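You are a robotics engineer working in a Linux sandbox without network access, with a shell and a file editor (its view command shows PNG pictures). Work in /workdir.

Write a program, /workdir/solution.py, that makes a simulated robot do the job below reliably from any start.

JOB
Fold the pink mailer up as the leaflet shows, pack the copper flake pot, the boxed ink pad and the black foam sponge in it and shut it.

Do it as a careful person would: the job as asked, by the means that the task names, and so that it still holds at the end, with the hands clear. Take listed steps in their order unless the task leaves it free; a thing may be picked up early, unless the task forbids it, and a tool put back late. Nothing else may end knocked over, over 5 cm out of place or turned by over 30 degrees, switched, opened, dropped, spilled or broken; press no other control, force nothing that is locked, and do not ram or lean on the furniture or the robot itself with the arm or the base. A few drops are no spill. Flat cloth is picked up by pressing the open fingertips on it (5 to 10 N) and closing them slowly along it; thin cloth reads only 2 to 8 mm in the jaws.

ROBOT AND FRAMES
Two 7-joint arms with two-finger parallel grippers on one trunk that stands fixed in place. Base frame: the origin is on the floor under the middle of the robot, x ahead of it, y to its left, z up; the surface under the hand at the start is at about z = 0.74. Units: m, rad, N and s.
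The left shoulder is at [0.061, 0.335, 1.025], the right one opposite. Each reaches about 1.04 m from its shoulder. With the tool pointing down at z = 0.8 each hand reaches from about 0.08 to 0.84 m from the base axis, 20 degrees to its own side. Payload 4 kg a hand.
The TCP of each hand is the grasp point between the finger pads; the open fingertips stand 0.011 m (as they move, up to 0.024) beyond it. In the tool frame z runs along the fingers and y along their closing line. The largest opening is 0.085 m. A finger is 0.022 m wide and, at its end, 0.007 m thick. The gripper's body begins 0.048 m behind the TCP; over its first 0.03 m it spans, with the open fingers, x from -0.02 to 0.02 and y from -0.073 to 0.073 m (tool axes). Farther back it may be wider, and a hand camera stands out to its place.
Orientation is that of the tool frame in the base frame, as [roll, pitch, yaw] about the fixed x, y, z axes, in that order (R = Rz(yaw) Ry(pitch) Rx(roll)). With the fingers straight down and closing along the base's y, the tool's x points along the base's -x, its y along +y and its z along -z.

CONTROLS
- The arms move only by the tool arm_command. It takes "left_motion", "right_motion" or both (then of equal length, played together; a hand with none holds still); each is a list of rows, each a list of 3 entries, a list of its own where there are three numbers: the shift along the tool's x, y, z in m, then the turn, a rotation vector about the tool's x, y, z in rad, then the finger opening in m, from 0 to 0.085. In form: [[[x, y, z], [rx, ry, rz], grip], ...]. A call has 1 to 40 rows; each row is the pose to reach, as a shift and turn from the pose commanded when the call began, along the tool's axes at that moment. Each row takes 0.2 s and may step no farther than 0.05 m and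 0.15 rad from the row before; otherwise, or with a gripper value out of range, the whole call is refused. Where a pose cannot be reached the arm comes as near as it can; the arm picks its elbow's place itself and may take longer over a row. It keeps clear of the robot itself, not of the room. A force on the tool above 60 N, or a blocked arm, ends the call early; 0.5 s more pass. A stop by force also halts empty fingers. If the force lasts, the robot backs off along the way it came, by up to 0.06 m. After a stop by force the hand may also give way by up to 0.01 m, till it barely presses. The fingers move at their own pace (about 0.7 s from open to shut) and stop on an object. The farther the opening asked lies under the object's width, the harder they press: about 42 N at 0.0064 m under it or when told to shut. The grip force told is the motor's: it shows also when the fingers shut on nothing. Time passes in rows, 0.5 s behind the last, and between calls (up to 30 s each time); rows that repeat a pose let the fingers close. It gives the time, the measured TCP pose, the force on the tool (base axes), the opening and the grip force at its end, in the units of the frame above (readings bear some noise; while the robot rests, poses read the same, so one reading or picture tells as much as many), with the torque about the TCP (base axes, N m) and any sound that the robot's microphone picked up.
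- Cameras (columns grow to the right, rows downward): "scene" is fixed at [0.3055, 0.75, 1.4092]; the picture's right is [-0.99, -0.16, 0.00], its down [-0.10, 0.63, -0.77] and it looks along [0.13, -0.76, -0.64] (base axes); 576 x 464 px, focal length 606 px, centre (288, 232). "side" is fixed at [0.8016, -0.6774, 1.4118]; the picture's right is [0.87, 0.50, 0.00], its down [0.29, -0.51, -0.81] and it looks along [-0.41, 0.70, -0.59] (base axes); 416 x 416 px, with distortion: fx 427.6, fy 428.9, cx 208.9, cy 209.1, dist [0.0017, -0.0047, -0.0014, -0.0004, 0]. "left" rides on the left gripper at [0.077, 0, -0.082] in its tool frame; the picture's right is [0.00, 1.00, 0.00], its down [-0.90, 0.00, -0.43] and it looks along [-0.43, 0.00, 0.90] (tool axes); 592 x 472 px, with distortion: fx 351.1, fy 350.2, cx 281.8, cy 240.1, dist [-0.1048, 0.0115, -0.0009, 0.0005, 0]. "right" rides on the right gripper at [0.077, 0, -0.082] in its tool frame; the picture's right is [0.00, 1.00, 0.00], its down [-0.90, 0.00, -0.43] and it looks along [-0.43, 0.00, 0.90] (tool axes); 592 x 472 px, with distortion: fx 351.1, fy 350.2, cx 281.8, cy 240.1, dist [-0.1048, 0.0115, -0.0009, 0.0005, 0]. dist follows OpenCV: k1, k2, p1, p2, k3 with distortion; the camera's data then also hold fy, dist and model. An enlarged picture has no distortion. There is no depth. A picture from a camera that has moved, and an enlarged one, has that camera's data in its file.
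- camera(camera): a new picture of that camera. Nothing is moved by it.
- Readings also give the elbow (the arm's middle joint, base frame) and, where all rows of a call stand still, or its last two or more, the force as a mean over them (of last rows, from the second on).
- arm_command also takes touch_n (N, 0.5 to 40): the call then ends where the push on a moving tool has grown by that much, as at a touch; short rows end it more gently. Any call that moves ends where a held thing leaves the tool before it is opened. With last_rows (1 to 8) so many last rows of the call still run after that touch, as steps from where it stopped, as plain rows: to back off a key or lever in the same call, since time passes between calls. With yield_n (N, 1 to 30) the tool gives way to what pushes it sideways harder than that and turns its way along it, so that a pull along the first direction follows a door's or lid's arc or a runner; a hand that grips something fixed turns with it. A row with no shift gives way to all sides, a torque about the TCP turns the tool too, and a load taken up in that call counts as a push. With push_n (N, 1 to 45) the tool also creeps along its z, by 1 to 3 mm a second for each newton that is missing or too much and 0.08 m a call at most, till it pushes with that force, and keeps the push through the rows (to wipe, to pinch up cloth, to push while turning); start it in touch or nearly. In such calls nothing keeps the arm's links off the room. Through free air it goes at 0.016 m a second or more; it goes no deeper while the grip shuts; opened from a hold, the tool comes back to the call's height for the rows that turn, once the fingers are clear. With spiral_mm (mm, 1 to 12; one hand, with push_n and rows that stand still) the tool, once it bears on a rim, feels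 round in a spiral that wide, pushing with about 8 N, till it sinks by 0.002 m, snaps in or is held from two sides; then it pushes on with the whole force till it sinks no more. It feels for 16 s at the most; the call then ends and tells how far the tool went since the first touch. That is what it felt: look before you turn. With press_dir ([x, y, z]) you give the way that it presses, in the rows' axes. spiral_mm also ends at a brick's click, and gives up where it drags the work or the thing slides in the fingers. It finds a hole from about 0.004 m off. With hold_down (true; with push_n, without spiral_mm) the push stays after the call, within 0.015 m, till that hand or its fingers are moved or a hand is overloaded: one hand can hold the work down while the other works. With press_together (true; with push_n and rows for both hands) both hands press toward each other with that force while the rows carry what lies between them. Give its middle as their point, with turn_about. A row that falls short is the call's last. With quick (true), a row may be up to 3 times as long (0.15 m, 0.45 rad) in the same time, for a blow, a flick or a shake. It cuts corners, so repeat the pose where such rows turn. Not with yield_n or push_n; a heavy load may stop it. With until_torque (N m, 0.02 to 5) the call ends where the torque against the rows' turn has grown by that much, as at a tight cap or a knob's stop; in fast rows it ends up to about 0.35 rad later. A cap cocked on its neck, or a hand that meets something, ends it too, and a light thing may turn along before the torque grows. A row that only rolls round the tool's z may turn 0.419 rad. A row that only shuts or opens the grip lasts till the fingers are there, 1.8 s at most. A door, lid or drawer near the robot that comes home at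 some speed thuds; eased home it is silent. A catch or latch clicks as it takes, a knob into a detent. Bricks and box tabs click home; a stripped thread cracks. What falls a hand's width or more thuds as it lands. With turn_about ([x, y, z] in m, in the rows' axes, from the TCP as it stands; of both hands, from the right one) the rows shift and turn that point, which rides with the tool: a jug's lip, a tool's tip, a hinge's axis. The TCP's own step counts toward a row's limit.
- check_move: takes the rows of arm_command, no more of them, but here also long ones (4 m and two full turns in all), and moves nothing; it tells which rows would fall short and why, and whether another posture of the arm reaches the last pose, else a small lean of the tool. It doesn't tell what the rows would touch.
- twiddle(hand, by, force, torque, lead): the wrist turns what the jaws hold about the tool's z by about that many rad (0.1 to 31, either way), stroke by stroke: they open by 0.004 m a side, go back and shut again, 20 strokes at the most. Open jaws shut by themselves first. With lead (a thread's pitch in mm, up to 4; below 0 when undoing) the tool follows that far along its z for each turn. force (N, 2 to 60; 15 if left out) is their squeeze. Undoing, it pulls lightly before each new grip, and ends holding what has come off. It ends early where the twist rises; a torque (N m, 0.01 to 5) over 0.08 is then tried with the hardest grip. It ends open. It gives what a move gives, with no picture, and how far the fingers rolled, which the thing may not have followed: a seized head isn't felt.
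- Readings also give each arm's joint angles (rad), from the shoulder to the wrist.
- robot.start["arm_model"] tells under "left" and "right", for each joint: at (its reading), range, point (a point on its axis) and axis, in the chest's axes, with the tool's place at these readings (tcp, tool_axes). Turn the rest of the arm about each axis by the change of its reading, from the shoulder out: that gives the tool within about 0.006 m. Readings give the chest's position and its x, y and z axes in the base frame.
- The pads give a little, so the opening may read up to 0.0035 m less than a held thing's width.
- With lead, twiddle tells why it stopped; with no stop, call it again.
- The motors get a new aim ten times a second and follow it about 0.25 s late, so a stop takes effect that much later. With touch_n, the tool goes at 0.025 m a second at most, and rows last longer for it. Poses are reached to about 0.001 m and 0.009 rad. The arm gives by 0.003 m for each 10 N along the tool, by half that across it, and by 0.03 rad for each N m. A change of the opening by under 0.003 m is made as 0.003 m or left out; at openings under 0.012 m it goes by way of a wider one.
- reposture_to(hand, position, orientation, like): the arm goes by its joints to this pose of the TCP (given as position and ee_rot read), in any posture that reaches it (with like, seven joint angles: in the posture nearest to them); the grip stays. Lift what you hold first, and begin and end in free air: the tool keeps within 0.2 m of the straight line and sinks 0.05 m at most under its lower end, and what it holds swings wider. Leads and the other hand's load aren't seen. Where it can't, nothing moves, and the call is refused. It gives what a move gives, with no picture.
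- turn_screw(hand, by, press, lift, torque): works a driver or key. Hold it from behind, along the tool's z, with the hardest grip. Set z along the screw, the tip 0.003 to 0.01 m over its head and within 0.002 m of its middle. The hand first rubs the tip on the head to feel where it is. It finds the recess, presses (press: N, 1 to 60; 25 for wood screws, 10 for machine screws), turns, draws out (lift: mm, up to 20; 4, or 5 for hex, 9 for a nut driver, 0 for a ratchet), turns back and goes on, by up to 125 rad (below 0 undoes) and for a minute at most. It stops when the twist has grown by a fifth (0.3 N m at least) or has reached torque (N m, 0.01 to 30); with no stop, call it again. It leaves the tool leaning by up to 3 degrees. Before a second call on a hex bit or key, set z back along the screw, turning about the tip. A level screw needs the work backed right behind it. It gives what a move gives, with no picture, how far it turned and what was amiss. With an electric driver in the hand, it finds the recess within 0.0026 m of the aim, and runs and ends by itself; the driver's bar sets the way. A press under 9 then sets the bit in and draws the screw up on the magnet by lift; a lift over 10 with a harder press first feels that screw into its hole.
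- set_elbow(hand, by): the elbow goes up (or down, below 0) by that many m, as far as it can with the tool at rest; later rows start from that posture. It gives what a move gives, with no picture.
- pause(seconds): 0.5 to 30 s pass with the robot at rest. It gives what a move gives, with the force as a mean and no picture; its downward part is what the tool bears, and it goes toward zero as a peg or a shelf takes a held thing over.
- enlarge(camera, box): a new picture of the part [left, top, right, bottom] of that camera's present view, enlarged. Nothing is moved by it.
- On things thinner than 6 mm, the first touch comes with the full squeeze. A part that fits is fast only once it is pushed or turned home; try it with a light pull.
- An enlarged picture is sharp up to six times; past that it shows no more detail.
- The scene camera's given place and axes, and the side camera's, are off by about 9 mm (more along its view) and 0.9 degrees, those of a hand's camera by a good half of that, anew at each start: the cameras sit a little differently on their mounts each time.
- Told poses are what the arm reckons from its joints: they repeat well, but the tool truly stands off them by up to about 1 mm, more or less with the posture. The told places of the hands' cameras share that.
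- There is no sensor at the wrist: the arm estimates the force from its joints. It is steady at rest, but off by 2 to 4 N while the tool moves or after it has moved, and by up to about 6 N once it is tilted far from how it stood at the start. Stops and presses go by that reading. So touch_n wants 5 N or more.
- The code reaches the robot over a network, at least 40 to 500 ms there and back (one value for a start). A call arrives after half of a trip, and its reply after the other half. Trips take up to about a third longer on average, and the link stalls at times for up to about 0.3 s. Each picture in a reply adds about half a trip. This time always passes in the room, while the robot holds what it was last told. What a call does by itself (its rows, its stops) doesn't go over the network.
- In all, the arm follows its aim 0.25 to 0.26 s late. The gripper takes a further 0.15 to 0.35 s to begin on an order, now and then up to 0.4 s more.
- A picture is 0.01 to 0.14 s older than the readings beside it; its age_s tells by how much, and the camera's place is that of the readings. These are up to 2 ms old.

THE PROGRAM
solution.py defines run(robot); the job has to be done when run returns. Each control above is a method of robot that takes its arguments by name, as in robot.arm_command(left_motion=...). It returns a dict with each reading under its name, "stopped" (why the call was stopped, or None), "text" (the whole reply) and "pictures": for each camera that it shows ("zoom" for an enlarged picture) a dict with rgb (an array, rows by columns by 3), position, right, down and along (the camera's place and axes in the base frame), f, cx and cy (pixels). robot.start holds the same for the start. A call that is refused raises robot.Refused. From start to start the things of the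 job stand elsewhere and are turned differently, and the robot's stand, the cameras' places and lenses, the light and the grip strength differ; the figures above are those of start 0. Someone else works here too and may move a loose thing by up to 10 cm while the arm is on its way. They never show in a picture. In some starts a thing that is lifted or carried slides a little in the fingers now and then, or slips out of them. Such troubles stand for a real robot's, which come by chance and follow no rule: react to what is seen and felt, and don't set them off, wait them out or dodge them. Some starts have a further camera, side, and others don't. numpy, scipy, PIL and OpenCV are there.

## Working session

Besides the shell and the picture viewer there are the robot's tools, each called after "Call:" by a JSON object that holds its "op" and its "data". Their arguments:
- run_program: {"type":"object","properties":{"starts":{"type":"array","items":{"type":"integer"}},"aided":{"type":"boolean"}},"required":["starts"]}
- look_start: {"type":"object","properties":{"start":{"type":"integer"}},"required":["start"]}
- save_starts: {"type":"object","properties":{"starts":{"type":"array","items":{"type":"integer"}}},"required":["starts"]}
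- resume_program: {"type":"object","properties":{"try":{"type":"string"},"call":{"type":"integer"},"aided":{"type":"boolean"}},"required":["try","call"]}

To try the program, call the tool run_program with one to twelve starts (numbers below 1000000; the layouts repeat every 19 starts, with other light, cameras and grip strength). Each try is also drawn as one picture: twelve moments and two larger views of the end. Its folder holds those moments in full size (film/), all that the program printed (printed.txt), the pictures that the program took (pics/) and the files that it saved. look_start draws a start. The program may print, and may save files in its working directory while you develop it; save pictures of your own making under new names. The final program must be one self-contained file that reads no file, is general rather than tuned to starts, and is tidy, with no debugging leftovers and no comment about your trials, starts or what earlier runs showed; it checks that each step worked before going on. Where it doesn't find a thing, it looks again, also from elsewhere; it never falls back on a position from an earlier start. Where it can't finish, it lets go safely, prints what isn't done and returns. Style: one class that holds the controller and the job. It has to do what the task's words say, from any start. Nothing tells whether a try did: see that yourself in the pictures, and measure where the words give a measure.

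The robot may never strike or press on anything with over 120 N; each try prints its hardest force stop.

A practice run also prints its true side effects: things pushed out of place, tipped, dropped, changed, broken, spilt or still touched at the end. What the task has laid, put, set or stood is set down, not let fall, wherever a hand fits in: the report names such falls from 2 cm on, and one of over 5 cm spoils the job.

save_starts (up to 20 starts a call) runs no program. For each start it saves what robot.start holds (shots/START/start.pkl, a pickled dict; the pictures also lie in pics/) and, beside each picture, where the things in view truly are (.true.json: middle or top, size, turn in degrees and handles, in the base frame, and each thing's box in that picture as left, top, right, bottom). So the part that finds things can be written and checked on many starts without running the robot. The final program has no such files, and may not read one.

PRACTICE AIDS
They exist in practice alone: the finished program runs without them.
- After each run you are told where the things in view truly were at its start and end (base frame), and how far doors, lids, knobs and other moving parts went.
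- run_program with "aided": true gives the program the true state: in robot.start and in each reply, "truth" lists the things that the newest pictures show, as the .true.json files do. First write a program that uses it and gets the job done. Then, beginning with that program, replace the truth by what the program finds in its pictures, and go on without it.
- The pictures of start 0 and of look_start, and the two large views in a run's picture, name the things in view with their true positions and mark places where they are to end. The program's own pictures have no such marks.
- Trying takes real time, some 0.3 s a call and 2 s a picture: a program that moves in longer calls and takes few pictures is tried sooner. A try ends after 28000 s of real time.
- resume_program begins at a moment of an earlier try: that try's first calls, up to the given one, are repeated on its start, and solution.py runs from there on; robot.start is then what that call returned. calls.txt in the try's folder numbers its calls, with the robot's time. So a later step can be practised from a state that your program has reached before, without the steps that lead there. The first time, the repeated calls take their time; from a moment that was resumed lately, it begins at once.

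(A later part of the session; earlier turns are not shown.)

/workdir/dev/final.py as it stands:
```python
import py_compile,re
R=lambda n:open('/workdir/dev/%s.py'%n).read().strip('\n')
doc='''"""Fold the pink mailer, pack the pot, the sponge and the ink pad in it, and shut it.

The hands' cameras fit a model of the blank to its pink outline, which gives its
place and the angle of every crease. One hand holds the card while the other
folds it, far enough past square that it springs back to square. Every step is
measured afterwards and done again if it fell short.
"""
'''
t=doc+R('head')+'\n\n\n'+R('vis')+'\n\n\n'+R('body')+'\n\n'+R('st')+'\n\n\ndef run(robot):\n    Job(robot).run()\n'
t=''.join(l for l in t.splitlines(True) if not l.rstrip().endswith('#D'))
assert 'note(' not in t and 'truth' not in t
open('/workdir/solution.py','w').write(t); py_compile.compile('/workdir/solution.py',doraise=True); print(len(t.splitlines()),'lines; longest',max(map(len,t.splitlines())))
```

```bash
cd /workdir && ls -d runs/07[5-9]* && python3 dev/final.py && cp solution.py dev/final_076.py && grep -nE "pickle|open\(|truth|note\(|#D|STATE" solution.py; tail -22 solution.py; python3 -c "print([n%19 for n in (209,210,219,3004,4573,5206,60611,70015,81234,92345,123456,654321)])"
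```

```text
runs/075_start114
1196 lines; longest 120
                self.back_off()
                self.locate(folds)
            if all(np.sign(fold) * (fold - self.folds[panel]) < 11 for panel, fold in folds.items()) and check():
                return
        raise RuntimeError("could not " + name)

    def run(self):
        steps = list(self.steps())
        try:
            self.survey()
            while steps:
                self.attempt(*steps[0])
                del steps[0]
            print("The mailer is folded, packed and shut.")
        except self.troubles as trouble:
            with suppress(*self.troubles):
                self.back_off()
            print(f"Stopped: {trouble}. Not done: " + "; ".join(step[0] for step in steps))


def run(robot):
    Job(robot).run()
[0, 1, 10, 2, 13, 0, 1, 0, 9, 5, 13, 18]
```

Call:
{"op": "run_program", "data": {"starts": [209,210,211,212,213,214,215,216,217,218,219,220]}}

```text
start 209: the program ran to its end; ended at 839 s after 413 calls; force stops 0; side effects: none; picture: runs/076_start209/film.png
truly, at the start (base frame, m): pink mailer middle [0.384, -0.021, 0.741], turned -110.0 degrees; copper flake pot middle [0.349, 0.314, 0.756], turned 162.0 degrees; pink mailer inside top [0.388, -0.022, 0.743], turned -110.0 degrees; boxed ink pad middle [0.294, -0.332, 0.751], turned 137.0 degrees; black foam sponge middle [0.456, -0.274, 0.749]; pink mailer left outer wall middle [0.427, 0.097, 0.741], turned to -0.0 degrees (shut 90.0, open 0.0); pink mailer left wall top middle [0.439, 0.13, 0.741], turned to 0.0 degrees (shut 90.0, open 0.0); pink mailer left back ear middle [0.505, 0.058, 0.741], turned to 0.0 degrees (shut 90.0, open 0.0); pink mailer left inner wall middle [0.451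, 0.162, 0.741], turned to 0.0 degrees (shut 90.0, open 0.0); pink mailer left front ear middle [0.342, 0.117, 0.741], turned to -0.0 degrees (shut 90.0, open 0.0); pink mailer right lid wing middle [0.512, -0.179, 0.741], turned to 0.0 degrees (shut 90.0, open 0.0); pink mailer back wall middle [0.467, -0.051, 0.741], turned to -0.0 degrees (shut 90.0, open 0.0); pink mailer right back ear middle [0.426, -0.158, 0.741], turned to 0.0 degrees (shut 90.0, open 0.0); pink mailer left lid wing middle [0.584, 0.018, 0.741], turned to 0.0 degrees (shut 90.0, open 0.0); pink mailer front wall middle [0.302, 0.01, 0.741], turned to 0.0 degrees (shut 90.0, open 0.0); pink mailer right inner wall middle [0.317, -0.203, 0.741], turned to 0.0 degrees (shut 90.0, open 0.0)
truly, at the end (base frame, m): pink mailer middle [0.502, 0.006, 0.741], turned -89.0 degrees; copper flake pot middle [0.528, 0.03, 0.759], turned 2.0 degrees; pink mailer inside top [0.506, 0.006, 0.743], turned -89.0 degrees; black foam sponge middle [0.526, -0.024, 0.752]; pink mailer left wall top middle [0.501, 0.096, 0.804], turned to 91.8 degrees (shut 90.0, open 0.0); pink mailer right wall top middle [0.503, -0.084, 0.804], turned to 93.2 degrees (shut 90.0, open 0.0); pink mailer left front ear middle [0.469, 0.096, 0.772], turned to 89.5 degrees (shut 90.0, open 0.0); pink mailer left outer wall middle [0.501, 0.1, 0.773], turned to 89.6 degrees (shut 90.0, open 0.0); pink mailer left inner wall middle [0.501, 0.093, 0.773], turned to 87.5 degrees (shut 90.0, open 0.0); pink mailer left lid wing middle [0.502, 0.086, 0.78], turned to 95.1 degrees (shut 90.0, open 0.0); pink mailer right front ear middle [0.471, -0.084, 0.772], turned to 89.5 degrees (shut 90.0, open 0.0); pink mailer right outer wall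 middle [0.503, -0.087, 0.773], turned to 89.6 degrees (shut 90.0, open 0.0); pink mailer left back ear middle [0.532, 0.097, 0.771], turned to 89.5 degrees (shut 90.0, open 0.0); pink mailer right inner wall middle [0.503, -0.08, 0.773], turned to 86.1 degrees (shut 90.0, open 0.0); pink mailer right lid wing middle [0.503, -0.074, 0.78], turned to 95.0 degrees (shut 90.0, open 0.0); pink mailer right back ear middle [0.534, -0.084, 0.771], turned to 89.5 degrees (shut 90.0, open 0.0)
truly, parts that move: pink mailer left outer wall turns from 90 (shut) to 0 (open) degrees: -0 at the start, -0 to 90.4 on the way, 89.6 at the end; pink mailer left wall top turns from 90 (shut) to 0 (open) degrees: 0 at the start, 0 to 98.5 on the way, 91.8 at the end; pink mailer left back ear turns from 90 (shut) to 0 (open) degrees: 0 at the start, -1.3 to 172 on the way, 89.5 at the end; pink mailer left inner wall turns from 90 (shut) to 0 (open) degrees: 0 at the start, 0 to 107.7 on the way, 87.5 at the end; pink mailer left front ear turns from 90 (shut) to 0 (open) degrees: -0 at the start, -37.9 to 172 on the way, 89.5 at the end; pink mailer right lid wing turns from 90 (shut) to 0 (open) degrees: 0 at the start, -1 to 172 on the way, 95 at the end; pink mailer back wall turns from 90 (shut) to 0 (open) degrees: -0 at the start, -0.4 to 136.5 on the way, 91 at the end; pink mailer right back ear turns from 90 (shut) to 0 (open) degrees: 0 at the start, -0.5 to 172 on the way, 89.5 at the end
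While trying to raise the front wall: out of reach, approached as far as the arm can: row 1 (row 1: joint 6, 7 at its end (1 is at the shoulder); short by 0.026 m and 0.035 rad)
The mailer is folded, packed and shut.

start 210: the program ran to its end; ended at 1025 s after 416 calls; force stops 0; side effects: none; picture: runs/076_start210/film.png
truly, at the start (base frame, m): pink mailer middle [0.463, 0.064, 0.741], turned -85.0 degrees; copper flake pot middle [0.45, 0.391, 0.756], turned -172.0 degrees; pink mailer inside top [0.467, 0.065, 0.743], turned -85.0 degrees; boxed ink pad middle [0.396, -0.233, 0.751], turned 68.0 degrees; black foam sponge middle [0.531, -0.199, 0.749]; pink mailer right inner wall middle [0.479, -0.129, 0.741], turned to 0.0 degrees (shut 90.0, open 0.0); pink mailer right wall top middle [0.476, -0.095, 0.741], turned to 0.0 degrees (shut 90.0, open 0.0); pink mailer left inner wall middle [0.447, 0.258, 0.741], turned to 0.0 degrees (shut 90.0, open 0.0); pink mailer right outer wall middle [0.473, -0.06, 0.741], turned to -0.0 degrees (shut 90.0, open 0.0); pink mailer left wall top middle [0.45, 0.224, 0.741], turned to 0.0 degrees (shut 90.0, open 0.0); pink mailer left outer wall middle [0.453, 0.189, 0.741], turned to -0.0 degrees (shut 90.0, open 0.0); pink mailer right back ear middle [0.559, -0.043, 0.741], turned to 0.0 degrees (shut 90.0, open 0.0); pink mailer left back ear middle [0.54, 0.186, 0.741], turned to 0.0 degrees (shut 90.0, open 0.0); pink mailer right front ear middle [0.386, -0.058, 0.741], turned to -0.0 degrees (shut 90.0, open 0.0); pink mailer left front ear middle [0.367, 0.172, 0.741], turned to -0.0 degrees (shut 90.0, open 0.0); pink mailer left lid wing middle [0.628, 0.184, 0.741],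 turned to 0.0 degrees (shut 90.0, open 0.0)
truly, at the end (base frame, m): pink mailer middle [0.497, 0.006, 0.741], turned -90.0 degrees; copper flake pot middle [0.521, 0.029, 0.759], turned 92.0 degrees; pink mailer inside top [0.501, 0.006, 0.743], turned -90.0 degrees; boxed ink pad middle [0.47, 0.015, 0.754], turned 90.0 degrees; pink mailer left wall top middle [0.497, 0.096, 0.804], turned to 92.8 degrees (shut 90.0, open 0.0); pink mailer right wall top middle [0.498, -0.085, 0.804], turned to 93.6 degrees (shut 90.0, open 0.0); pink mailer left front ear middle [0.465, 0.096, 0.772], turned to 89.5 degrees (shut 90.0, open 0.0); pink mailer left outer wall middle [0.497, 0.099, 0.773], turned to 89.6 degrees (shut 90.0, open 0.0); pink mailer left lid wing middle [0.497, 0.085, 0.781], turned to 97.4 degrees (shut 90.0, open 0.0); pink mailer left inner wall middle [0.497, 0.092, 0.773], turned to 86.6 degrees (shut 90.0, open 0.0); pink mailer right outer wall middle [0.498, -0.088, 0.773], turned to 89.6 degrees (shut 90.0, open 0.0); pink mailer left back ear middle [0.528, 0.096, 0.771], turned to 89.5 degrees (shut 90.0, open 0.0); pink mailer right inner wall middle [0.497, -0.081, 0.773], turned to 85.8 degrees (shut 90.0, open 0.0); pink mailer right lid wing middle [0.497, -0.073, 0.781], turned to 97.1 degrees (shut 90.0, open 0.0); pink mailer right back ear middle [0.528, -0.084, 0.771], turned to 89.5 degrees (shut 90.0, open 0.0); pink mailer lid middle [0.497, 0.006, 0.804], turned to 88.9 degrees (shut 90.0, open 0.0)
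truly, parts that move: pink mailer right inner wall turns from 90 (shut) to 0 (open) degrees: 0 at the start, 0 to 117.8 on the way, 85.8 at the end; pink mailer right wall top turns from 90 (shut) to 0 (open) degrees: 0 at the start, 0 to 94.9 on the way, 93.6 at the end; pink mailer left inner wall turns from 90 (shut) to 0 (open) degrees: 0 at the start, 0 to 107.8 on the way, 86.6 at the end; pink mailer right outer wall turns from 90 (shut) to 0 (open) degrees: -0 at the start, -0 to 93.2 on the way, 89.6 at the end; pink mailer left wall top turns from 90 (shut) to 0 (open) degrees: 0 at the start, 0 to 98.2 on the way, 92.8 at the end; pink mailer left outer wall turns from 90 (shut) to 0 (open) degrees: -0 at the start, -0 to 90.4 on the way, 89.6 at the end; pink mailer right back ear turns from 90 (shut) to 0 (open) degrees: 0 at the start, -0.8 to 172 on the way, 89.5 at the end; pink mailer left back ear turns from 90 (shut) to 0 (open) degrees: 0 at the start, -1.3 to 172 on the way, 89.5 at the end
The mailer is folded, packed and shut.

start 211: the program ran to its end; ended at 929 s after 402 calls; force stops 0; side effects: none; picture: runs/076_start211/film.png
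truly, at the start (base frame, m): pink mailer middle [0.55, -0.003, 0.741], turned -101.0 degrees; copper flake pot middle [0.427, 0.214, 0.756], turned -142.0 degrees; pink mailer inside top [0.554, -0.004, 0.743], turned -101.0 degrees; boxed ink pad middle [0.495, -0.313, 0.751], turned -121.0 degrees; black foam sponge middle [0.571, -0.321, 0.749]; pink mailer left outer wall middle [0.573, 0.12, 0.741], turned to -0.0 degrees (shut 90.0, open 0.0); pink mailer left front ear middle [0.486, 0.126, 0.741], turned to -0.0 degrees (shut 90.0, open 0.0); pink mailer left wall top middle [0.58, 0.154, 0.741], turned to 0.0 degrees (shut 90.0, open 0.0); pink mailer left inner wall middle [0.586, 0.188, 0.741], turned to 0.0 degrees (shut 90.0, open 0.0); pink mailer right inner wall middle [0.513, -0.194, 0.741], turned to 0.0 degrees (shut 90.0, open 0.0); pink mailer front wall middle [0.464, 0.013, 0.741], turned to 0.0 degrees (shut 90.0, open 0.0); pink mailer right wall top middle [0.52, -0.16, 0.741], turned to 0.0 degrees (shut 90.0, open 0.0); pink mailer left back ear middle [0.656, 0.093, 0.741], turned to 0.0 degrees (shut 90.0, open 0.0); pink mailer right outer wall middle [0.526, -0.126, 0.741], turned to -0.0 degrees (shut 90.0, open 0.0); pink mailer back wall middle [0.636, -0.02, 0.741], turned to -0.0 degrees (shut 90.0, open 0.0); pink mailer right front ear middle [0.443, -0.1, 0.741], turned to -0.0 degrees (shut 90.0, open 0.0)
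truly, at the end (base frame, m): pink mailer middle [0.497, 0.004, 0.741], turned -89.0 degrees; copper flake pot middle [0.521, 0.026, 0.759], turned 89.0 degrees; pink mailer inside top [0.501, 0.004, 0.743], turned -89.0 degrees; boxed ink pad middle [0.472, 0.015, 0.754], turned -90.0 degrees; black foam sponge middle [0.522, -0.028, 0.752]; pink mailer left wall top middle [0.496, 0.094, 0.804], turned to 91.5 degrees (shut 90.0, open 0.0); pink mailer right wall top middle [0.498, -0.086, 0.804], turned to 91.4 degrees (shut 90.0, open 0.0); pink mailer left front ear middle [0.465, 0.094, 0.772], turned to 89.5 degrees (shut 90.0, open 0.0); pink mailer left outer wall middle [0.496, 0.098, 0.773], turned to 89.6 degrees (shut 90.0, open 0.0); pink mailer right front ear middle [0.466, -0.086, 0.772], turned to 89.5 degrees (shut 90.0, open 0.0); pink mailer left lid wing middle [0.497, 0.084, 0.781], turned to 95.8 degrees (shut 90.0, open 0.0); pink mailer left inner wall middle [0.497, 0.091, 0.773], turned to 87.8 degrees (shut 90.0, open 0.0); pink mailer right outer wall middle [0.498, -0.089, 0.773], turned to 89.6 degrees (shut 90.0, open 0.0); pink mailer left back ear middle [0.527, 0.095, 0.771], turned to 89.5 degrees (shut 90.0, open 0.0); pink mailer right inner wall middle [0.498, -0.082, 0.773], turned to 87.9 degrees (shut 90.0, open 0.0); pink mailer right lid wing middle [0.498, -0.075, 0.781], turned to 95.8 degrees (shut 90.0, open 0.0)
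truly, parts that move: pink mailer left outer wall turns from 90 (shut) to 0 (open) degrees: -0 at the start, -0 to 90.4 on the way, 89.6 at the end; pink mailer left front ear turns from 90 (shut) to 0 (open) degrees: -0 at the start, -34.4 to 172 on the way, 89.5 at the end; pink mailer left wall top turns from 90 (shut) to 0 (open) degrees: 0 at the start, 0 to 99.5 on the way, 91.5 at the end; pink mailer left inner wall turns from 90 (shut) to 0 (open) degrees: 0 at the start, 0 to 107.5 on the way, 87.8 at the end; pink mailer right inner wall turns from 90 (shut) to 0 (open) degrees: 0 at the start, 0 to 119 on the way, 87.9 at the end; pink mailer front wall turns from 90 (shut) to 0 (open) degrees: 0 at the start, 0 to 150.3 on the way, 89.2 at the end; pink mailer right wall top turns from 90 (shut) to 0 (open) degrees: 0 at the start, 0 to 92.6 on the way, 91.4 at the end; pink mailer left back ear turns from 90 (shut) to 0 (open) degrees: 0 at the start, -1.4 to 172 on the way, 89.5 at the end
The mailer is folded, packed and shut.

start 212: the program ran to its end; ended at 855 s after 409 calls; force stops 0; side effects: none; picture: runs/076_start212/film.png
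truly, at the start (base frame, m): pink mailer middle [0.559, 0.118, 0.741], turned -58.0 degrees; copper flake pot middle [0.495, 0.442, 0.756], turned -146.0 degrees; pink mailer inside top [0.562, 0.12, 0.743], turned -58.0 degrees; boxed ink pad middle [0.51, -0.199, 0.751], turned 105.0 degrees; black foam sponge middle [0.592, -0.24, 0.749]; pink mailer left inner wall middle [0.457, 0.283, 0.741], turned to 0.0 degrees (shut 90.0, open 0.0); pink mailer left back ear middle [0.572, 0.261, 0.741], turned to 0.0 degrees (shut 90.0, open 0.0); pink mailer left wall top middle [0.475, 0.254, 0.741], turned to 0.0 degrees (shut 90.0, open 0.0); pink mailer left outer wall middle [0.493, 0.224, 0.741], turned to -0.0 degrees (shut 90.0, open 0.0); pink mailer left lid wing middle [0.652, 0.299, 0.741], turned to 0.0 degrees (shut 90.0, open 0.0); pink mailer left front ear middle [0.425, 0.17, 0.741], turned to -0.0 degrees (shut 90.0, open 0.0); pink mailer right front ear middle [0.545, -0.025, 0.741], turned to -0.0 degrees (shut 90.0, open 0.0); pink mailer back wall middle [0.634, 0.164, 0.741], turned to -0.0 degrees (shut 90.0, open 0.0); pink mailer lid middle [0.707, 0.21, 0.741], turned to -0.0 degrees (shut 90.0, open 0.0); pink mailer right inner wall middle [0.661, -0.047, 0.741], turned to 0.0 degrees (shut 90.0, open 0.0); pink mailer right wall top middle [0.643, -0.018, 0.741], turned to 0.0 degrees (shut 90.0, open 0.0)
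truly, at the end (base frame, m): pink mailer middle [0.495, 0.003, 0.741], turned -90.0 degrees; copper flake pot middle [0.519, 0.027, 0.759], turned 180.0 degrees; pink mailer inside top [0.499, 0.003, 0.743], turned -90.0 degrees; boxed ink pad middle [0.47, 0.014, 0.754], turned -180.0 degrees; black foam sponge middle [0.52, -0.028, 0.752]; pink mailer left wall top middle [0.494, 0.093, 0.804], turned to 92.0 degrees (shut 90.0, open 0.0); pink mailer right wall top middle [0.496, -0.087, 0.805], turned to 89.7 degrees (shut 90.0, open 0.0); pink mailer left front ear middle [0.462, 0.093, 0.772], turned to 89.5 degrees (shut 90.0, open 0.0); pink mailer left outer wall middle [0.494, 0.097, 0.773], turned to 89.6 degrees (shut 90.0, open 0.0); pink mailer right front ear middle [0.464, -0.087, 0.772], turned to 89.5 degrees (shut 90.0, open 0.0); pink mailer left inner wall middle [0.494, 0.09, 0.773], turned to 87.4 degrees (shut 90.0, open 0.0); pink mailer left lid wing middle [0.495, 0.083, 0.78], turned to 95.4 degrees (shut 90.0, open 0.0); pink mailer right outer wall middle [0.496, -0.09, 0.773], turned to 89.6 degrees (shut 90.0, open 0.0); pink mailer right inner wall middle [0.496, -0.083, 0.774], turned to 89.6 degrees (shut 90.0, open 0.0); pink mailer left back ear middle [0.525, 0.094, 0.771], turned to 89.5 degrees (shut 90.0, open 0.0); pink mailer right lid wing middle [0.496, -0.076, 0.78], turned to 95.7 degrees (shut 90.0, open 0.0)
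truly, parts that move: pink mailer left inner wall turns from 90 (shut) to 0 (open) degrees: 0 at the start, 0 to 107.3 on the way, 87.4 at the end; pink mailer left back ear turns from 90 (shut) to 0 (open) degrees: 0 at the start, -1.3 to 172 on the way, 89.5 at the end; pink mailer left wall top turns from 90 (shut) to 0 (open) degrees: 0 at the start, 0 to 98.5 on the way, 92 at the end; pink mailer left outer wall turns from 90 (shut) to 0 (open) degrees: -0 at the start, -0 to 90.4 on the way, 89.6 at the end; pink mailer left lid wing turns from 90 (shut) to 0 (open) degrees: 0 at the start, -1.7 to 172 on the way, 95.4 at the end; pink mailer left front ear turns from 90 (shut) to 0 (open) degrees: -0 at the start, -34.7 to 172 on the way, 89.5 at the end; pink mailer right front ear turns from 90 (shut) to 0 (open) degrees: -0 at the start, -34.7 to 172 on the way, 89.5 at the end; pink mailer back wall turns from 90 (shut) to 0 (open) degrees: -0 at the start, -0 to 136.4 on the way, 91.1 at the end
The mailer is folded, packed and shut.

start 213: the program ran to its end; ended at 906 s after 404 calls; force stops 0; side effects: none; picture: runs/076_start213/film.png
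truly, at the start (base frame, m): pink mailer middle [0.545, -0.068, 0.741], turned -105.0 degrees; copper flake pot middle [0.484, 0.289, 0.756], turned 171.0 degrees; pink mailer inside top [0.548, -0.069, 0.743], turned -105.0 degrees; boxed ink pad middle [0.432, -0.32, 0.751], turned -36.0 degrees; black foam sponge middle [0.615, -0.355, 0.749]; pink mailer left inner wall middle [0.593, 0.119, 0.741], turned to 0.0 degrees (shut 90.0, open 0.0); pink mailer left wall top middle [0.585, 0.086, 0.741], turned to 0.0 degrees (shut 90.0, open 0.0); pink mailer left front ear middle [0.49, 0.065, 0.741], turned to -0.0 degrees (shut 90.0, open 0.0); pink mailer left outer wall middle [0.576, 0.053, 0.741], turned to -0.0 degrees (shut 90.0, open 0.0); pink mailer left back ear middle [0.657, 0.021, 0.741], turned to 0.0 degrees (shut 90.0, open 0.0); pink mailer front wall middle [0.46, -0.046, 0.741], turned to 0.0 degrees (shut 90.0, open 0.0); pink mailer back wall middle [0.63, -0.091, 0.741], turned to -0.0 degrees (shut 90.0, open 0.0); pink mailer right inner wall middle [0.496, -0.256, 0.741], turned to 0.0 degrees (shut 90.0, open 0.0); pink mailer right wall top middle [0.504, -0.223, 0.741], turned to 0.0 degrees (shut 90.0, open 0.0); pink mailer left lid wing middle [0.74, -0.011, 0.741], turned to 0.0 degrees (shut 90.0, open 0.0); pink mailer right outer wall middle [0.513, -0.189, 0.741], turned to -0.0 degrees (shut 90.0, open 0.0)
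truly, at the end (base frame, m): pink mailer middle [0.495, 0.003, 0.741], turned -90.0 degrees; copper flake pot middle [0.519, 0.027, 0.759], turned 90.0 degrees; pink mailer inside top [0.499, 0.003, 0.743], turned -90.0 degrees; boxed ink pad middle [0.471, 0.014, 0.754], turned 1.0 degrees; black foam sponge middle [0.519, -0.027, 0.752]; pink mailer left wall top middle [0.495, 0.093, 0.804], turned to 93.0 degrees (shut 90.0, open 0.0); pink mailer right wall top middle [0.495, -0.087, 0.804], turned to 93.3 degrees (shut 90.0, open 0.0); pink mailer left front ear middle [0.463, 0.093, 0.772], turned to 89.5 degrees (shut 90.0, open 0.0); pink mailer left outer wall middle [0.495, 0.096, 0.773], turned to 89.6 degrees (shut 90.0, open 0.0); pink mailer right front ear middle [0.463, -0.087, 0.772], turned to 89.5 degrees (shut 90.0, open 0.0); pink mailer right outer wall middle [0.495, -0.091, 0.773], turned to 89.6 degrees (shut 90.0, open 0.0); pink mailer left inner wall middle [0.495, 0.089, 0.773], turned to 86.3 degrees (shut 90.0, open 0.0); pink mailer left lid wing middle [0.495, 0.082, 0.781], turned to 95.7 degrees (shut 90.0, open 0.0); pink mailer right inner wall middle [0.495, -0.084, 0.773], turned to 86.0 degrees (shut 90.0, open 0.0); pink mailer right lid wing middle [0.495, -0.077, 0.781], turned to 95.7 degrees (shut 90.0, open 0.0); pink mailer left back ear middle [0.525, 0.093, 0.771], turned to 89.5 degrees (shut 90.0, open 0.0)
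truly, parts that move: pink mailer left inner wall turns from 90 (shut) to 0 (open) degrees: 0 at the start, 0 to 106.7 on the way, 86.3 at the end; pink mailer left wall top turns from 90 (shut) to 0 (open) degrees: 0 at the start, 0 to 99.3 on the way, 93 at the end; pink mailer left front ear turns from 90 (shut) to 0 (open) degrees: -0 at the start, -34.5 to 172 on the way, 89.5 at the end; pink mailer left outer wall turns from 90 (shut) to 0 (open) degrees: -0 at the start, -0.2 to 90.4 on the way, 89.6 at the end; pink mailer left back ear turns from 90 (shut) to 0 (open) degrees: 0 at the start, -1.3 to 172 on the way, 89.5 at the end; pink mailer front wall turns from 90 (shut) to 0 (open) degrees: 0 at the start, 0 to 150.2 on the way, 89.3 at the end; pink mailer back wall turns from 90 (shut) to 0 (open) degrees: -0 at the start, -0 to 136.5 on the way, 91.1 at the end; pink mailer right inner wall turns from 90 (shut) to 0 (open) degrees: 0 at the start, 0 to 121.2 on the way, 86 at the end
The mailer is folded, packed and shut.

start 214: the program ran to its end; ended at 913 s after 405 calls; force stops 0; side effects: none; picture: runs/076_start214/film.png
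truly, at the start (base frame, m): pink mailer middle [0.49, 0.059, 0.741], turned -66.0 degrees; copper flake pot middle [0.413, 0.369, 0.756], turned 44.0 degrees; pink mailer inside top [0.494, 0.061, 0.743], turned -66.0 degrees; boxed ink pad middle [0.415, -0.223, 0.751], turned 173.0 degrees; black foam sponge middle [0.549, -0.234, 0.749]; pink mailer left inner wall middle [0.411, 0.236, 0.741], turned to 0.0 degrees (shut 90.0, open 0.0); pink mailer left wall top middle [0.425, 0.205, 0.741], turned to 0.0 degrees (shut 90.0, open 0.0); pink mailer left back ear middle [0.522, 0.199, 0.741], turned to 0.0 degrees (shut 90.0, open 0.0); pink mailer left outer wall middle [0.439, 0.173, 0.741], turned to -0.0 degrees (shut 90.0, open 0.0); pink mailer left lid wing middle [0.607, 0.227, 0.741], turned to 0.0 degrees (shut 90.0, open 0.0); pink mailer left front ear middle [0.364, 0.129, 0.741], turned to -0.0 degrees (shut 90.0, open 0.0); pink mailer back wall middle [0.571, 0.095, 0.741], turned to -0.0 degrees (shut 90.0, open 0.0); pink mailer right front ear middle [0.458, -0.081, 0.741], turned to -0.0 degrees (shut 90.0, open 0.0); pink mailer lid middle [0.65, 0.131, 0.741], turned to -0.0 degrees (shut 90.0, open 0.0); pink mailer right wall top middle [0.556, -0.087, 0.741], turned to 0.0 degrees (shut 90.0, open 0.0); pink mailer right inner wall middle [0.57, -0.118, 0.741], turned to 0.0 degrees (shut 90.0, open 0.0)
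truly, at the end (base frame, m): pink mailer middle [0.494, 0.003, 0.741], turned -90.0 degrees; copper flake pot middle [0.519, 0.026, 0.759], turned -90.0 degrees; pink mailer inside top [0.498, 0.003, 0.743], turned -90.0 degrees; boxed ink pad middle [0.467, 0.014, 0.754], turned -90.0 degrees; pink mailer left wall top middle [0.494, 0.093, 0.804], turned to 92.1 degrees (shut 90.0, open 0.0); pink mailer right wall top middle [0.495, -0.087, 0.804], turned to 93.5 degrees (shut 90.0, open 0.0); pink mailer left front ear middle [0.462, 0.093, 0.772], turned to 89.5 degrees (shut 90.0, open 0.0); pink mailer left outer wall middle [0.494, 0.096, 0.773], turned to 89.6 degrees (shut 90.0, open 0.0); pink mailer right front ear middle [0.463, -0.087, 0.772], turned to 89.5 degrees (shut 90.0, open 0.0); pink mailer right outer wall middle [0.495, -0.091, 0.773], turned to 89.6 degrees (shut 90.0, open 0.0); pink mailer left lid wing middle [0.494, 0.083, 0.781], turned to 95.0 degrees (shut 90.0, open 0.0); pink mailer left inner wall middle [0.494, 0.089, 0.773], turned to 87.2 degrees (shut 90.0, open 0.0); pink mailer right lid wing middle [0.494, -0.077, 0.781], turned to 95.4 degrees (shut 90.0, open 0.0); pink mailer right inner wall middle [0.495, -0.083, 0.773], turned to 85.8 degrees (shut 90.0, open 0.0); pink mailer left back ear middle [0.525, 0.093, 0.771], turned to 89.5 degrees (shut 90.0, open 0.0); pink mailer right back ear middle [0.525, -0.087, 0.771], turned to 89.5 degrees (shut 90.0, open 0.0)
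truly, parts that move: pink mailer left inner wall turns from 90 (shut) to 0 (open) degrees: 0 at the start, 0 to 107.8 on the way, 87.2 at the end; pink mailer left wall top turns from 90 (shut) to 0 (open) degrees: 0 at the start, 0 to 98.1 on the way, 92.1 at the end; pink mailer left back ear turns from 90 (shut) to 0 (open) degrees: 0 at the start, -1.3 to 172 on the way, 89.5 at the end; pink mailer left outer wall turns from 90 (shut) to 0 (open) degrees: -0 at the start, -0.2 to 90.4 on the way, 89.6 at the end; pink mailer left lid wing turns from 90 (shut) to 0 (open) degrees: 0 at the start, -0.3 to 172 on the way, 95 at the end; pink mailer left front ear turns from 90 (shut) to 0 (open) degrees: -0 at the start, -34.6 to 172 on the way, 89.5 at the end; pink mailer back wall turns from 90 (shut) to 0 (open) degrees: -0 at the start, -0.2 to 136.4 on the way, 91.2 at the end; pink mailer right front ear turns from 90 (shut) to 0 (open) degrees: -0 at the start, -34.6 to 172 on the way, 89.5 at the end
The mailer is folded, packed and shut.

start 215: the program ran to its end; ended at 953 s after 481 calls; force stops 1, the hardest at 60 N; side effects: none; picture: runs/076_start215/film.png
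truly, at the start (base frame, m): pink mailer middle [0.542, -0.06, 0.741], turned -48.0 degrees; copper flake pot middle [0.501, 0.26, 0.756], turned 159.0 degrees; pink mailer inside top [0.545, -0.058, 0.743], turned -48.0 degrees; boxed ink pad middle [0.452, -0.386, 0.751], turned 104.0 degrees; black foam sponge middle [0.588, -0.396, 0.749]; pink mailer left wall top middle [0.434, 0.058, 0.741], turned to 0.0 degrees (shut 90.0, open 0.0); pink mailer left outer wall middle [0.458, 0.032, 0.741], turned to -0.0 degrees (shut 90.0, open 0.0); pink mailer left inner wall middle [0.411, 0.083, 0.741], turned to 0.0 degrees (shut 90.0, open 0.0); pink mailer left back ear middle [0.528, 0.083, 0.741], turned to 0.0 degrees (shut 90.0, open 0.0); pink mailer left front ear middle [0.401, -0.034, 0.741], turned to -0.0 degrees (shut 90.0, open 0.0); pink mailer back wall middle [0.607, -0.001, 0.741], turned to -0.0 degrees (shut 90.0, open 0.0); pink mailer left lid wing middle [0.6, 0.135, 0.741], turned to 0.0 degrees (shut 90.0, open 0.0); pink mailer front wall middle [0.477, -0.119, 0.741], turned to 0.0 degrees (shut 90.0, open 0.0); pink mailer lid middle [0.671, 0.057, 0.741], turned to -0.0 degrees (shut 90.0, open 0.0); pink mailer right front ear middle [0.556, -0.204, 0.741], turned to -0.0 degrees (shut 90.0, open 0.0); pink mailer right inner wall middle [0.673, -0.204, 0.741], turned to 0.0 degrees (shut 90.0, open 0.0)
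truly, at the end (base frame, m): pink mailer middle [0.494, 0.003, 0.741], turned -90.0 degrees; copper flake pot middle [0.516, 0.027, 0.759], turned 89.0 degrees; pink mailer inside top [0.498, 0.003, 0.743], turned -90.0 degrees; boxed ink pad middle [0.467, 0.014, 0.754], turned -180.0 degrees; black foam sponge middle [0.516, -0.028, 0.752]; pink mailer left wall top middle [0.494, 0.094, 0.804], turned to 93.5 degrees (shut 90.0, open 0.0); pink mailer right wall top middle [0.494, -0.087, 0.804], turned to 93.3 degrees (shut 90.0, open 0.0); pink mailer left front ear middle [0.462, 0.094, 0.772], turned to 89.5 degrees (shut 90.0, open 0.0); pink mailer left outer wall middle [0.494, 0.097, 0.773], turned to 89.6 degrees (shut 90.0, open 0.0); pink mailer right front ear middle [0.462, -0.087, 0.772], turned to 89.5 degrees (shut 90.0, open 0.0); pink mailer right outer wall middle [0.494, -0.09, 0.773], turned to 89.6 degrees (shut 90.0, open 0.0); pink mailer left lid wing middle [0.494, 0.083, 0.781], turned to 95.5 degrees (shut 90.0, open 0.0); pink mailer left inner wall middle [0.494, 0.09, 0.773], turned to 85.8 degrees (shut 90.0, open 0.0); pink mailer right inner wall middle [0.494, -0.083, 0.773], turned to 86.1 degrees (shut 90.0, open 0.0); pink mailer left back ear middle [0.525, 0.094, 0.771], turned to 89.5 degrees (shut 90.0, open 0.0); pink mailer lid middle [0.494, 0.003, 0.804], turned to 89.4 degrees (shut 90.0, open 0.0)
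truly, parts that move: pink mailer left wall top turns from 90 (shut) to 0 (open) degrees: 0 at the start, 0 to 98.6 on the way, 93.5 at the end; pink mailer left outer wall turns from 90 (shut) to 0 (open) degrees: -0 at the start, -0 to 90.4 on the way, 89.6 at the end; pink mailer left inner wall turns from 90 (shut) to 0 (open) degrees: 0 at the start, 0 to 107.2 on the way, 85.8 at the end; pink mailer left back ear turns from 90 (shut) to 0 (open) degrees: 0 at the start, -1.4 to 172 on the way, 89.5 at the end; pink mailer left front ear turns from 90 (shut) to 0 (open) degrees: -0 at the start, -40 to 172 on the way, 89.5 at the end; pink mailer back wall turns from 90 (shut) to 0 (open) degrees: -0 at the start, -0.1 to 136.3 on the way, 91.2 at the end; pink mailer left lid wing turns from 90 (shut) to 0 (open) degrees: 0 at the start, -0.5 to 172 on the way, 95.5 at the end; pink mailer front wall turns from 90 (shut) to 0 (open) degrees: 0 at the start, 0 to 151.6 on the way, 89.2 at the end
While trying to crease the front wall: stopped in row 14 (right hand): the force on the tool passed its limit at 60 N (the readings are from after the stop); the commanded pose is now the measured one
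While trying to pack the copper flake pot: the fingers missed the copper flake pot
The mailer is folded, packed and shut.

start 216: the program ran to its end; ended at 883 s after 432 calls; force stops 0; side effects: none; picture: runs/076_start216/film.png
truly, at the start (base frame, m): pink mailer middle [0.531, -0.001, 0.741], turned 111.0 degrees; copper flake pot middle [0.393, 0.274, 0.756], turned -165.0 degrees; pink mailer inside top [0.528, -0.002, 0.743], turned 111.0 degrees; boxed ink pad middle [0.404, -0.306, 0.751], turned -76.0 degrees; black foam sponge middle [0.489, -0.266, 0.749]; pink mailer left inner wall middle [0.6, -0.183, 0.741], turned to 0.0 degrees (shut 90.0, open 0.0); pink mailer left lid wing middle [0.405, -0.161, 0.741], turned to 0.0 degrees (shut 90.0, open 0.0); pink mailer left back ear middle [0.491, -0.139, 0.741], turned to 0.0 degrees (shut 90.0, open 0.0); pink mailer left wall top middle [0.588, -0.151, 0.741], turned to 0.0 degrees (shut 90.0, open 0.0); pink mailer right wall top middle [0.475, 0.149, 0.741], turned to 0.0 degrees (shut 90.0, open 0.0); pink mailer right outer wall middle [0.487, 0.116, 0.741], turned to -0.0 degrees (shut 90.0, open 0.0); pink mailer right inner wall middle [0.463, 0.181, 0.741], turned to 0.0 degrees (shut 90.0, open 0.0); pink mailer right back ear middle [0.41, 0.076, 0.741], turned to 0.0 degrees (shut 90.0, open 0.0); pink mailer left outer wall middle [0.575, -0.118, 0.741], turned to -0.0 degrees (shut 90.0, open 0.0); pink mailer right front ear middle [0.572, 0.137, 0.741], turned to -0.0 degrees (shut 90.0, open 0.0); pink mailer right lid wing middle [0.331, 0.036, 0.741], turned to 0.0 degrees (shut 90.0, open 0.0)
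truly, at the end (base frame, m): pink mailer middle [0.504, 0.004, 0.741], turned -87.0 degrees; boxed ink pad middle [0.472, 0.015, 0.754], turned 2.0 degrees; black foam sponge middle [0.528, -0.026, 0.752]; pink mailer left wall top middle [0.498, 0.094, 0.804], turned to 91.9 degrees (shut 90.0, open 0.0); pink mailer right wall top middle [0.509, -0.086, 0.804], turned to 93.0 degrees (shut 90.0, open 0.0); pink mailer left front ear middle [0.467, 0.092, 0.772], turned to 89.5 degrees (shut 90.0, open 0.0); pink mailer left outer wall middle [0.498, 0.097, 0.773], turned to 89.6 degrees (shut 90.0, open 0.0); pink mailer right front ear middle [0.477, -0.088, 0.772], turned to 89.5 degrees (shut 90.0, open 0.0); pink mailer left inner wall middle [0.499, 0.09, 0.773], turned to 87.5 degrees (shut 90.0, open 0.0); pink mailer left lid wing middle [0.501, 0.084, 0.78], turned to 94.6 degrees (shut 90.0, open 0.0); pink mailer right outer wall middle [0.509, -0.089, 0.773], turned to 89.6 degrees (shut 90.0, open 0.0); pink mailer left back ear middle [0.53, 0.096, 0.772], turned to 89.5 degrees (shut 90.0, open 0.0); pink mailer right inner wall middle [0.508, -0.082, 0.773], turned to 86.4 degrees (shut 90.0, open 0.0); pink mailer right lid wing middle [0.51, -0.075, 0.78], turned to 95.6 degrees (shut 90.0, open 0.0); pink mailer right back ear middle [0.54, -0.084, 0.772], turned to 89.5 degrees (shut 90.0, open 0.0); pink mailer lid middle [0.505, 0.004, 0.803], turned to 91.5 degrees (shut 90.0, open 0.0)
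truly, parts that move: pink mailer left inner wall turns from 90 (shut) to 0 (open) degrees: 0 at the start, 0 to 108.9 on the way, 87.5 at the end; pink mailer left lid wing turns from 90 (shut) to 0 (open) degrees: 0 at the start, -2.4 to 172 on the way, 94.6 at the end; pink mailer left back ear turns from 90 (shut) to 0 (open) degrees: 0 at the start, -1.4 to 172 on the way, 89.5 at the end; pink mailer left wall top turns from 90 (shut) to 0 (open) degrees: 0 at the start, 0 to 98.2 on the way, 91.9 at the end; pink mailer right wall top turns from 90 (shut) to 0 (open) degrees: 0 at the start, 0 to 94.3 on the way, 93 at the end; pink mailer right outer wall turns from 90 (shut) to 0 (open) degrees: -0 at the start, -0 to 94.4 on the way, 89.6 at the end; pink mailer right inner wall turns from 90 (shut) to 0 (open) degrees: 0 at the start, 0 to 123.3 on the way, 86.4 at the end; pink mailer right back ear turns from 90 (shut) to 0 (open) degrees: 0 at the start, -0.4 to 172 on the way, 89.5 at the end
The mailer is folded, packed and shut.

start 217: the program ran to its end; ended at 858 s after 407 calls; force stops 0; side effects: none; picture: runs/076_start217/film.png
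truly, at the start (base frame, m): pink mailer middle [0.376, 0.015, 0.741], turned -89.0 degrees; copper flake pot middle [0.301, 0.36, 0.756], turned 168.0 degrees; pink mailer inside top [0.38, 0.015, 0.743], turned -89.0 degrees; boxed ink pad middle [0.312, -0.302, 0.751], turned -135.0 degrees; black foam sponge middle [0.442, -0.252, 0.749]; pink mailer left lid wing middle [0.548, 0.125, 0.741], turned to 0.0 degrees (shut 90.0, open 0.0); pink mailer left back ear middle [0.46, 0.132, 0.741], turned to 0.0 degrees (shut 90.0, open 0.0); pink mailer lid middle [0.551, 0.02, 0.741], turned to -0.0 degrees (shut 90.0, open 0.0); pink mailer right inner wall middle [0.381, -0.179, 0.741], turned to 0.0 degrees (shut 90.0, open 0.0); pink mailer right back ear middle [0.466, -0.098, 0.741], turned to 0.0 degrees (shut 90.0, open 0.0); pink mailer back wall middle [0.464, 0.017, 0.741], turned to -0.0 degrees (shut 90.0, open 0.0); pink mailer right wall top middle [0.38, -0.145, 0.741], turned to 0.0 degrees (shut 90.0, open 0.0); pink mailer left outer wall middle [0.373, 0.14, 0.741], turned to -0.0 degrees (shut 90.0, open 0.0); pink mailer right lid wing middle [0.554, -0.086, 0.741], turned to 0.0 degrees (shut 90.0, open 0.0); pink mailer left wall top middle [0.372, 0.175, 0.741], turned to 0.0 degrees (shut 90.0, open 0.0); pink mailer tuck flap middle [0.633, 0.022, 0.741], turned to -0.0 degrees (shut 90.0, open 0.0)
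truly, at the end (base frame, m): pink mailer middle [0.5, 0.004, 0.741], turned -89.0 degrees; copper flake pot middle [0.527, 0.028, 0.759], turned 3.0 degrees; pink mailer inside top [0.504, 0.004, 0.743], turned -89.0 degrees; boxed ink pad middle [0.472, 0.013, 0.754], turned -88.0 degrees; black foam sponge middle [0.524, -0.028, 0.752]; pink mailer left wall top middle [0.498, 0.094, 0.804], turned to 92.0 degrees (shut 90.0, open 0.0); pink mailer right wall top middle [0.502, -0.086, 0.804], turned to 92.8 degrees (shut 90.0, open 0.0); pink mailer left front ear middle [0.466, 0.093, 0.772], turned to 89.5 degrees (shut 90.0, open 0.0); pink mailer left outer wall middle [0.498, 0.098, 0.773], turned to 89.6 degrees (shut 90.0, open 0.0); pink mailer right front ear middle [0.47, -0.087, 0.772], turned to 89.5 degrees (shut 90.0, open 0.0); pink mailer left inner wall middle [0.498, 0.09, 0.773], turned to 87.3 degrees (shut 90.0, open 0.0); pink mailer left lid wing middle [0.498, 0.083, 0.78], turned to 96.5 degrees (shut 90.0, open 0.0); pink mailer right outer wall middle [0.502, -0.089, 0.773], turned to 89.6 degrees (shut 90.0, open 0.0); pink mailer left back ear middle [0.528, 0.095, 0.771], turned to 89.5 degrees (shut 90.0, open 0.0); pink mailer right inner wall middle [0.501, -0.082, 0.773], turned to 86.6 degrees (shut 90.0, open 0.0); pink mailer right lid wing middle [0.502, -0.076, 0.78], turned to 95.3 degrees (shut 90.0, open 0.0)
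truly, parts that move: pink mailer left lid wing turns from 90 (shut) to 0 (open) degrees: 0 at the start, -0.2 to 172 on the way, 96.5 at the end; pink mailer left back ear turns from 90 (shut) to 0 (open) degrees: 0 at the start, -1.4 to 172 on the way, 89.5 at the end; pink mailer lid turns from 90 (shut) to 0 (open) degrees: -0 at the start, -3.4 to 90.4 on the way, 90.4 at the end; pink mailer right inner wall turns from 90 (shut) to 0 (open) degrees: 0 at the start, 0 to 118.6 on the way, 86.6 at the end; pink mailer right back ear turns from 90 (shut) to 0 (open) degrees: 0 at the start, -0.7 to 172 on the way, 89.5 at the end; pink mailer back wall turns from 90 (shut) to 0 (open) degrees: -0 at the start, -0.1 to 136.3 on the way, 91.1 at the end; pink mailer right wall top turns from 90 (shut) to 0 (open) degrees: 0 at the start, 0 to 94.1 on the way, 92.8 at the end; pink mailer left outer wall turns from 90 (shut) to 0 (open) degrees: -0 at the start, -0 to 90.4 on the way, 89.6 at the end
The mailer is folded, packed and shut.

start 218: the program ran to its end; ended at 892 s after 409 calls; force stops 0; side effects: none; picture: runs/076_start218/film.png
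truly, at the start (base frame, m): pink mailer middle [0.569, -0.043, 0.741], turned -40.0 degrees; copper flake pot middle [0.433, 0.236, 0.756], turned -45.0 degrees; pink mailer inside top [0.571, -0.04, 0.743], turned -40.0 degrees; boxed ink pad middle [0.468, -0.38, 0.751], turned 83.0 degrees; black foam sponge middle [0.584, -0.318, 0.749]; pink mailer left wall top middle [0.447, 0.061, 0.741], turned to 0.0 degrees (shut 90.0, open 0.0); pink mailer left inner wall middle [0.421, 0.083, 0.741], turned to 0.0 degrees (shut 90.0, open 0.0); pink mailer left outer wall middle [0.473, 0.038, 0.741], turned to -0.0 degrees (shut 90.0, open 0.0); pink mailer left back ear middle [0.537, 0.098, 0.741], turned to 0.0 degrees (shut 90.0, open 0.0); pink mailer left front ear middle [0.425, -0.034, 0.741], turned to -0.0 degrees (shut 90.0, open 0.0); pink mailer left lid wing middle [0.601, 0.159, 0.741], turned to 0.0 degrees (shut 90.0, open 0.0); pink mailer back wall middle [0.626, 0.025, 0.741], turned to -0.0 degrees (shut 90.0, open 0.0); pink mailer front wall middle [0.512, -0.11, 0.741], turned to 0.0 degrees (shut 90.0, open 0.0); pink mailer lid middle [0.681, 0.09, 0.741], turned to -0.0 degrees (shut 90.0, open 0.0); pink mailer right front ear middle [0.6, -0.183, 0.741], turned to -0.0 degrees (shut 90.0, open 0.0); pink mailer right back ear middle [0.712, -0.051, 0.741], turned to 0.0 degrees (shut 90.0, open 0.0)
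truly, at the end (base frame, m): pink mailer middle [0.503, 0.006, 0.741], turned -90.0 degrees; copper flake pot middle [0.527, 0.029, 0.759], turned -89.0 degrees; pink mailer inside top [0.507, 0.006, 0.743], turned -90.0 degrees; boxed ink pad middle [0.473, 0.016, 0.754], turned -179.0 degrees; black foam sponge middle [0.526, -0.026, 0.752]; pink mailer left wall top middle [0.502, 0.096, 0.804], turned to 92.4 degrees (shut 90.0, open 0.0); pink mailer right wall top middle [0.504, -0.085, 0.804], turned to 91.2 degrees (shut 90.0, open 0.0); pink mailer left front ear middle [0.47, 0.096, 0.772], turned to 89.5 degrees (shut 90.0, open 0.0); pink mailer left outer wall middle [0.502, 0.099, 0.773], turned to 89.6 degrees (shut 90.0, open 0.0); pink mailer left inner wall middle [0.502, 0.092, 0.773], turned to 86.9 degrees (shut 90.0, open 0.0); pink mailer right front ear middle [0.472, -0.085, 0.772], turned to 89.5 degrees (shut 90.0, open 0.0); pink mailer left lid wing middle [0.503, 0.085, 0.779], turned to 96.2 degrees (shut 90.0, open 0.0); pink mailer right outer wall middle [0.504, -0.088, 0.773], turned to 89.6 degrees (shut 90.0, open 0.0); pink mailer left back ear middle [0.533, 0.096, 0.771], turned to 89.5 degrees (shut 90.0, open 0.0); pink mailer right inner wall middle [0.504, -0.081, 0.773], turned to 88.1 degrees (shut 90.0, open 0.0); pink mailer right lid wing middle [0.505, -0.074, 0.779], turned to 95.8 degrees (shut 90.0, open 0.0)
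truly, parts that move: pink mailer left wall top turns from 90 (shut) to 0 (open) degrees: 0 at the start, 0 to 98.7 on the way, 92.4 at the end; pink mailer left inner wall turns from 90 (shut) to 0 (open) degrees: 0 at the start, 0 to 109.2 on the way, 86.9 at the end; pink mailer left outer wall turns from 90 (shut) to 0 (open) degrees: -0 at the start, -0.3 to 90.4 on the way, 89.6 at the end; pink mailer left back ear turns from 90 (shut) to 0 (open) degrees: 0 at the start, -1.3 to 172 on the way, 89.5 at the end; pink mailer left front ear turns from 90 (shut) to 0 (open) degrees: -0 at the start, -34.4 to 171.9 on the way, 89.5 at the end; pink mailer left lid wing turns from 90 (shut) to 0 (open) degrees: 0 at the start, -1.3 to 172 on the way, 96.2 at the end; pink mailer back wall turns from 90 (shut) to 0 (open) degrees: -0 at the start, -0.1 to 136.3 on the way, 91 at the end; pink mailer front wall turns from 90 (shut) to 0 (open) degrees: 0 at the start, 0 to 150.2 on the way, 89.4 at the end
The mailer is folded, packed and shut.

start 219: the program ran to its end; ended at 827 s after 389 calls; force stops 0; side effects: none; picture: runs/076_start219/film.png
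truly, at the start (base frame, m): pink mailer middle [0.35, -0.038, 0.741], turned -82.0 degrees; copper flake pot middle [0.37, 0.271, 0.756], turned -156.0 degrees; pink mailer inside top [0.354, -0.037, 0.743], turned -82.0 degrees; boxed ink pad middle [0.333, -0.406, 0.751], turned -105.0 degrees; black foam sponge middle [0.418, -0.358, 0.749]; pink mailer left outer wall middle [0.332, 0.086, 0.741], turned to -0.0 degrees (shut 90.0, open 0.0); pink mailer back wall middle [0.437, -0.026, 0.741], turned to -0.0 degrees (shut 90.0, open 0.0); pink mailer left back ear middle [0.419, 0.088, 0.741], turned to 0.0 degrees (shut 90.0, open 0.0); pink mailer left wall top middle [0.327, 0.12, 0.741], turned to 0.0 degrees (shut 90.0, open 0.0); pink mailer left front ear middle [0.248, 0.064, 0.741], turned to -0.0 degrees (shut 90.0, open 0.0); pink mailer front wall middle [0.263, -0.05, 0.741], turned to 0.0 degrees (shut 90.0, open 0.0); pink mailer left inner wall middle [0.322, 0.154, 0.741], turned to 0.0 degrees (shut 90.0, open 0.0); pink mailer left lid wing middle [0.508, 0.091, 0.741], turned to 0.0 degrees (shut 90.0, open 0.0); pink mailer lid middle [0.523, -0.013, 0.741], turned to -0.0 degrees (shut 90.0, open 0.0); pink mailer right back ear middle [0.452, -0.14, 0.741], turned to 0.0 degrees (shut 90.0, open 0.0); pink mailer right outer wall middle [0.367, -0.162, 0.741], turned to -0.0 degrees (shut 90.0, open 0.0)
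truly, at the end (base frame, m): pink mailer middle [0.5, 0.006, 0.741], turned -89.0 degrees; copper flake pot middle [0.523, 0.03, 0.759], turned 94.0 degrees; pink mailer inside top [0.504, 0.006, 0.743], turned -89.0 degrees; boxed ink pad middle [0.474, 0.018, 0.754], turned -89.0 degrees; black foam sponge middle [0.524, -0.024, 0.752]; pink mailer left wall top middle [0.499, 0.096, 0.804], turned to 92.1 degrees (shut 90.0, open 0.0); pink mailer right wall top middle [0.502, -0.084, 0.804], turned to 92.5 degrees (shut 90.0, open 0.0); pink mailer left front ear middle [0.467, 0.096, 0.772], turned to 89.5 degrees (shut 90.0, open 0.0); pink mailer left outer wall middle [0.498, 0.1, 0.773], turned to 89.6 degrees (shut 90.0, open 0.0); pink mailer left inner wall middle [0.499, 0.092, 0.773], turned to 87.2 degrees (shut 90.0, open 0.0); pink mailer left lid wing middle [0.499, 0.086, 0.78], turned to 94.5 degrees (shut 90.0, open 0.0); pink mailer right front ear middle [0.47, -0.085, 0.772], turned to 89.5 degrees (shut 90.0, open 0.0); pink mailer right outer wall middle [0.502, -0.087, 0.773], turned to 89.6 degrees (shut 90.0, open 0.0); pink mailer left back ear middle [0.529, 0.097, 0.771], turned to 89.5 degrees (shut 90.0, open 0.0); pink mailer right inner wall middle [0.502, -0.08, 0.773], turned to 86.9 degrees (shut 90.0, open 0.0); pink mailer right lid wing middle [0.502, -0.074, 0.78], turned to 95.3 degrees (shut 90.0, open 0.0)
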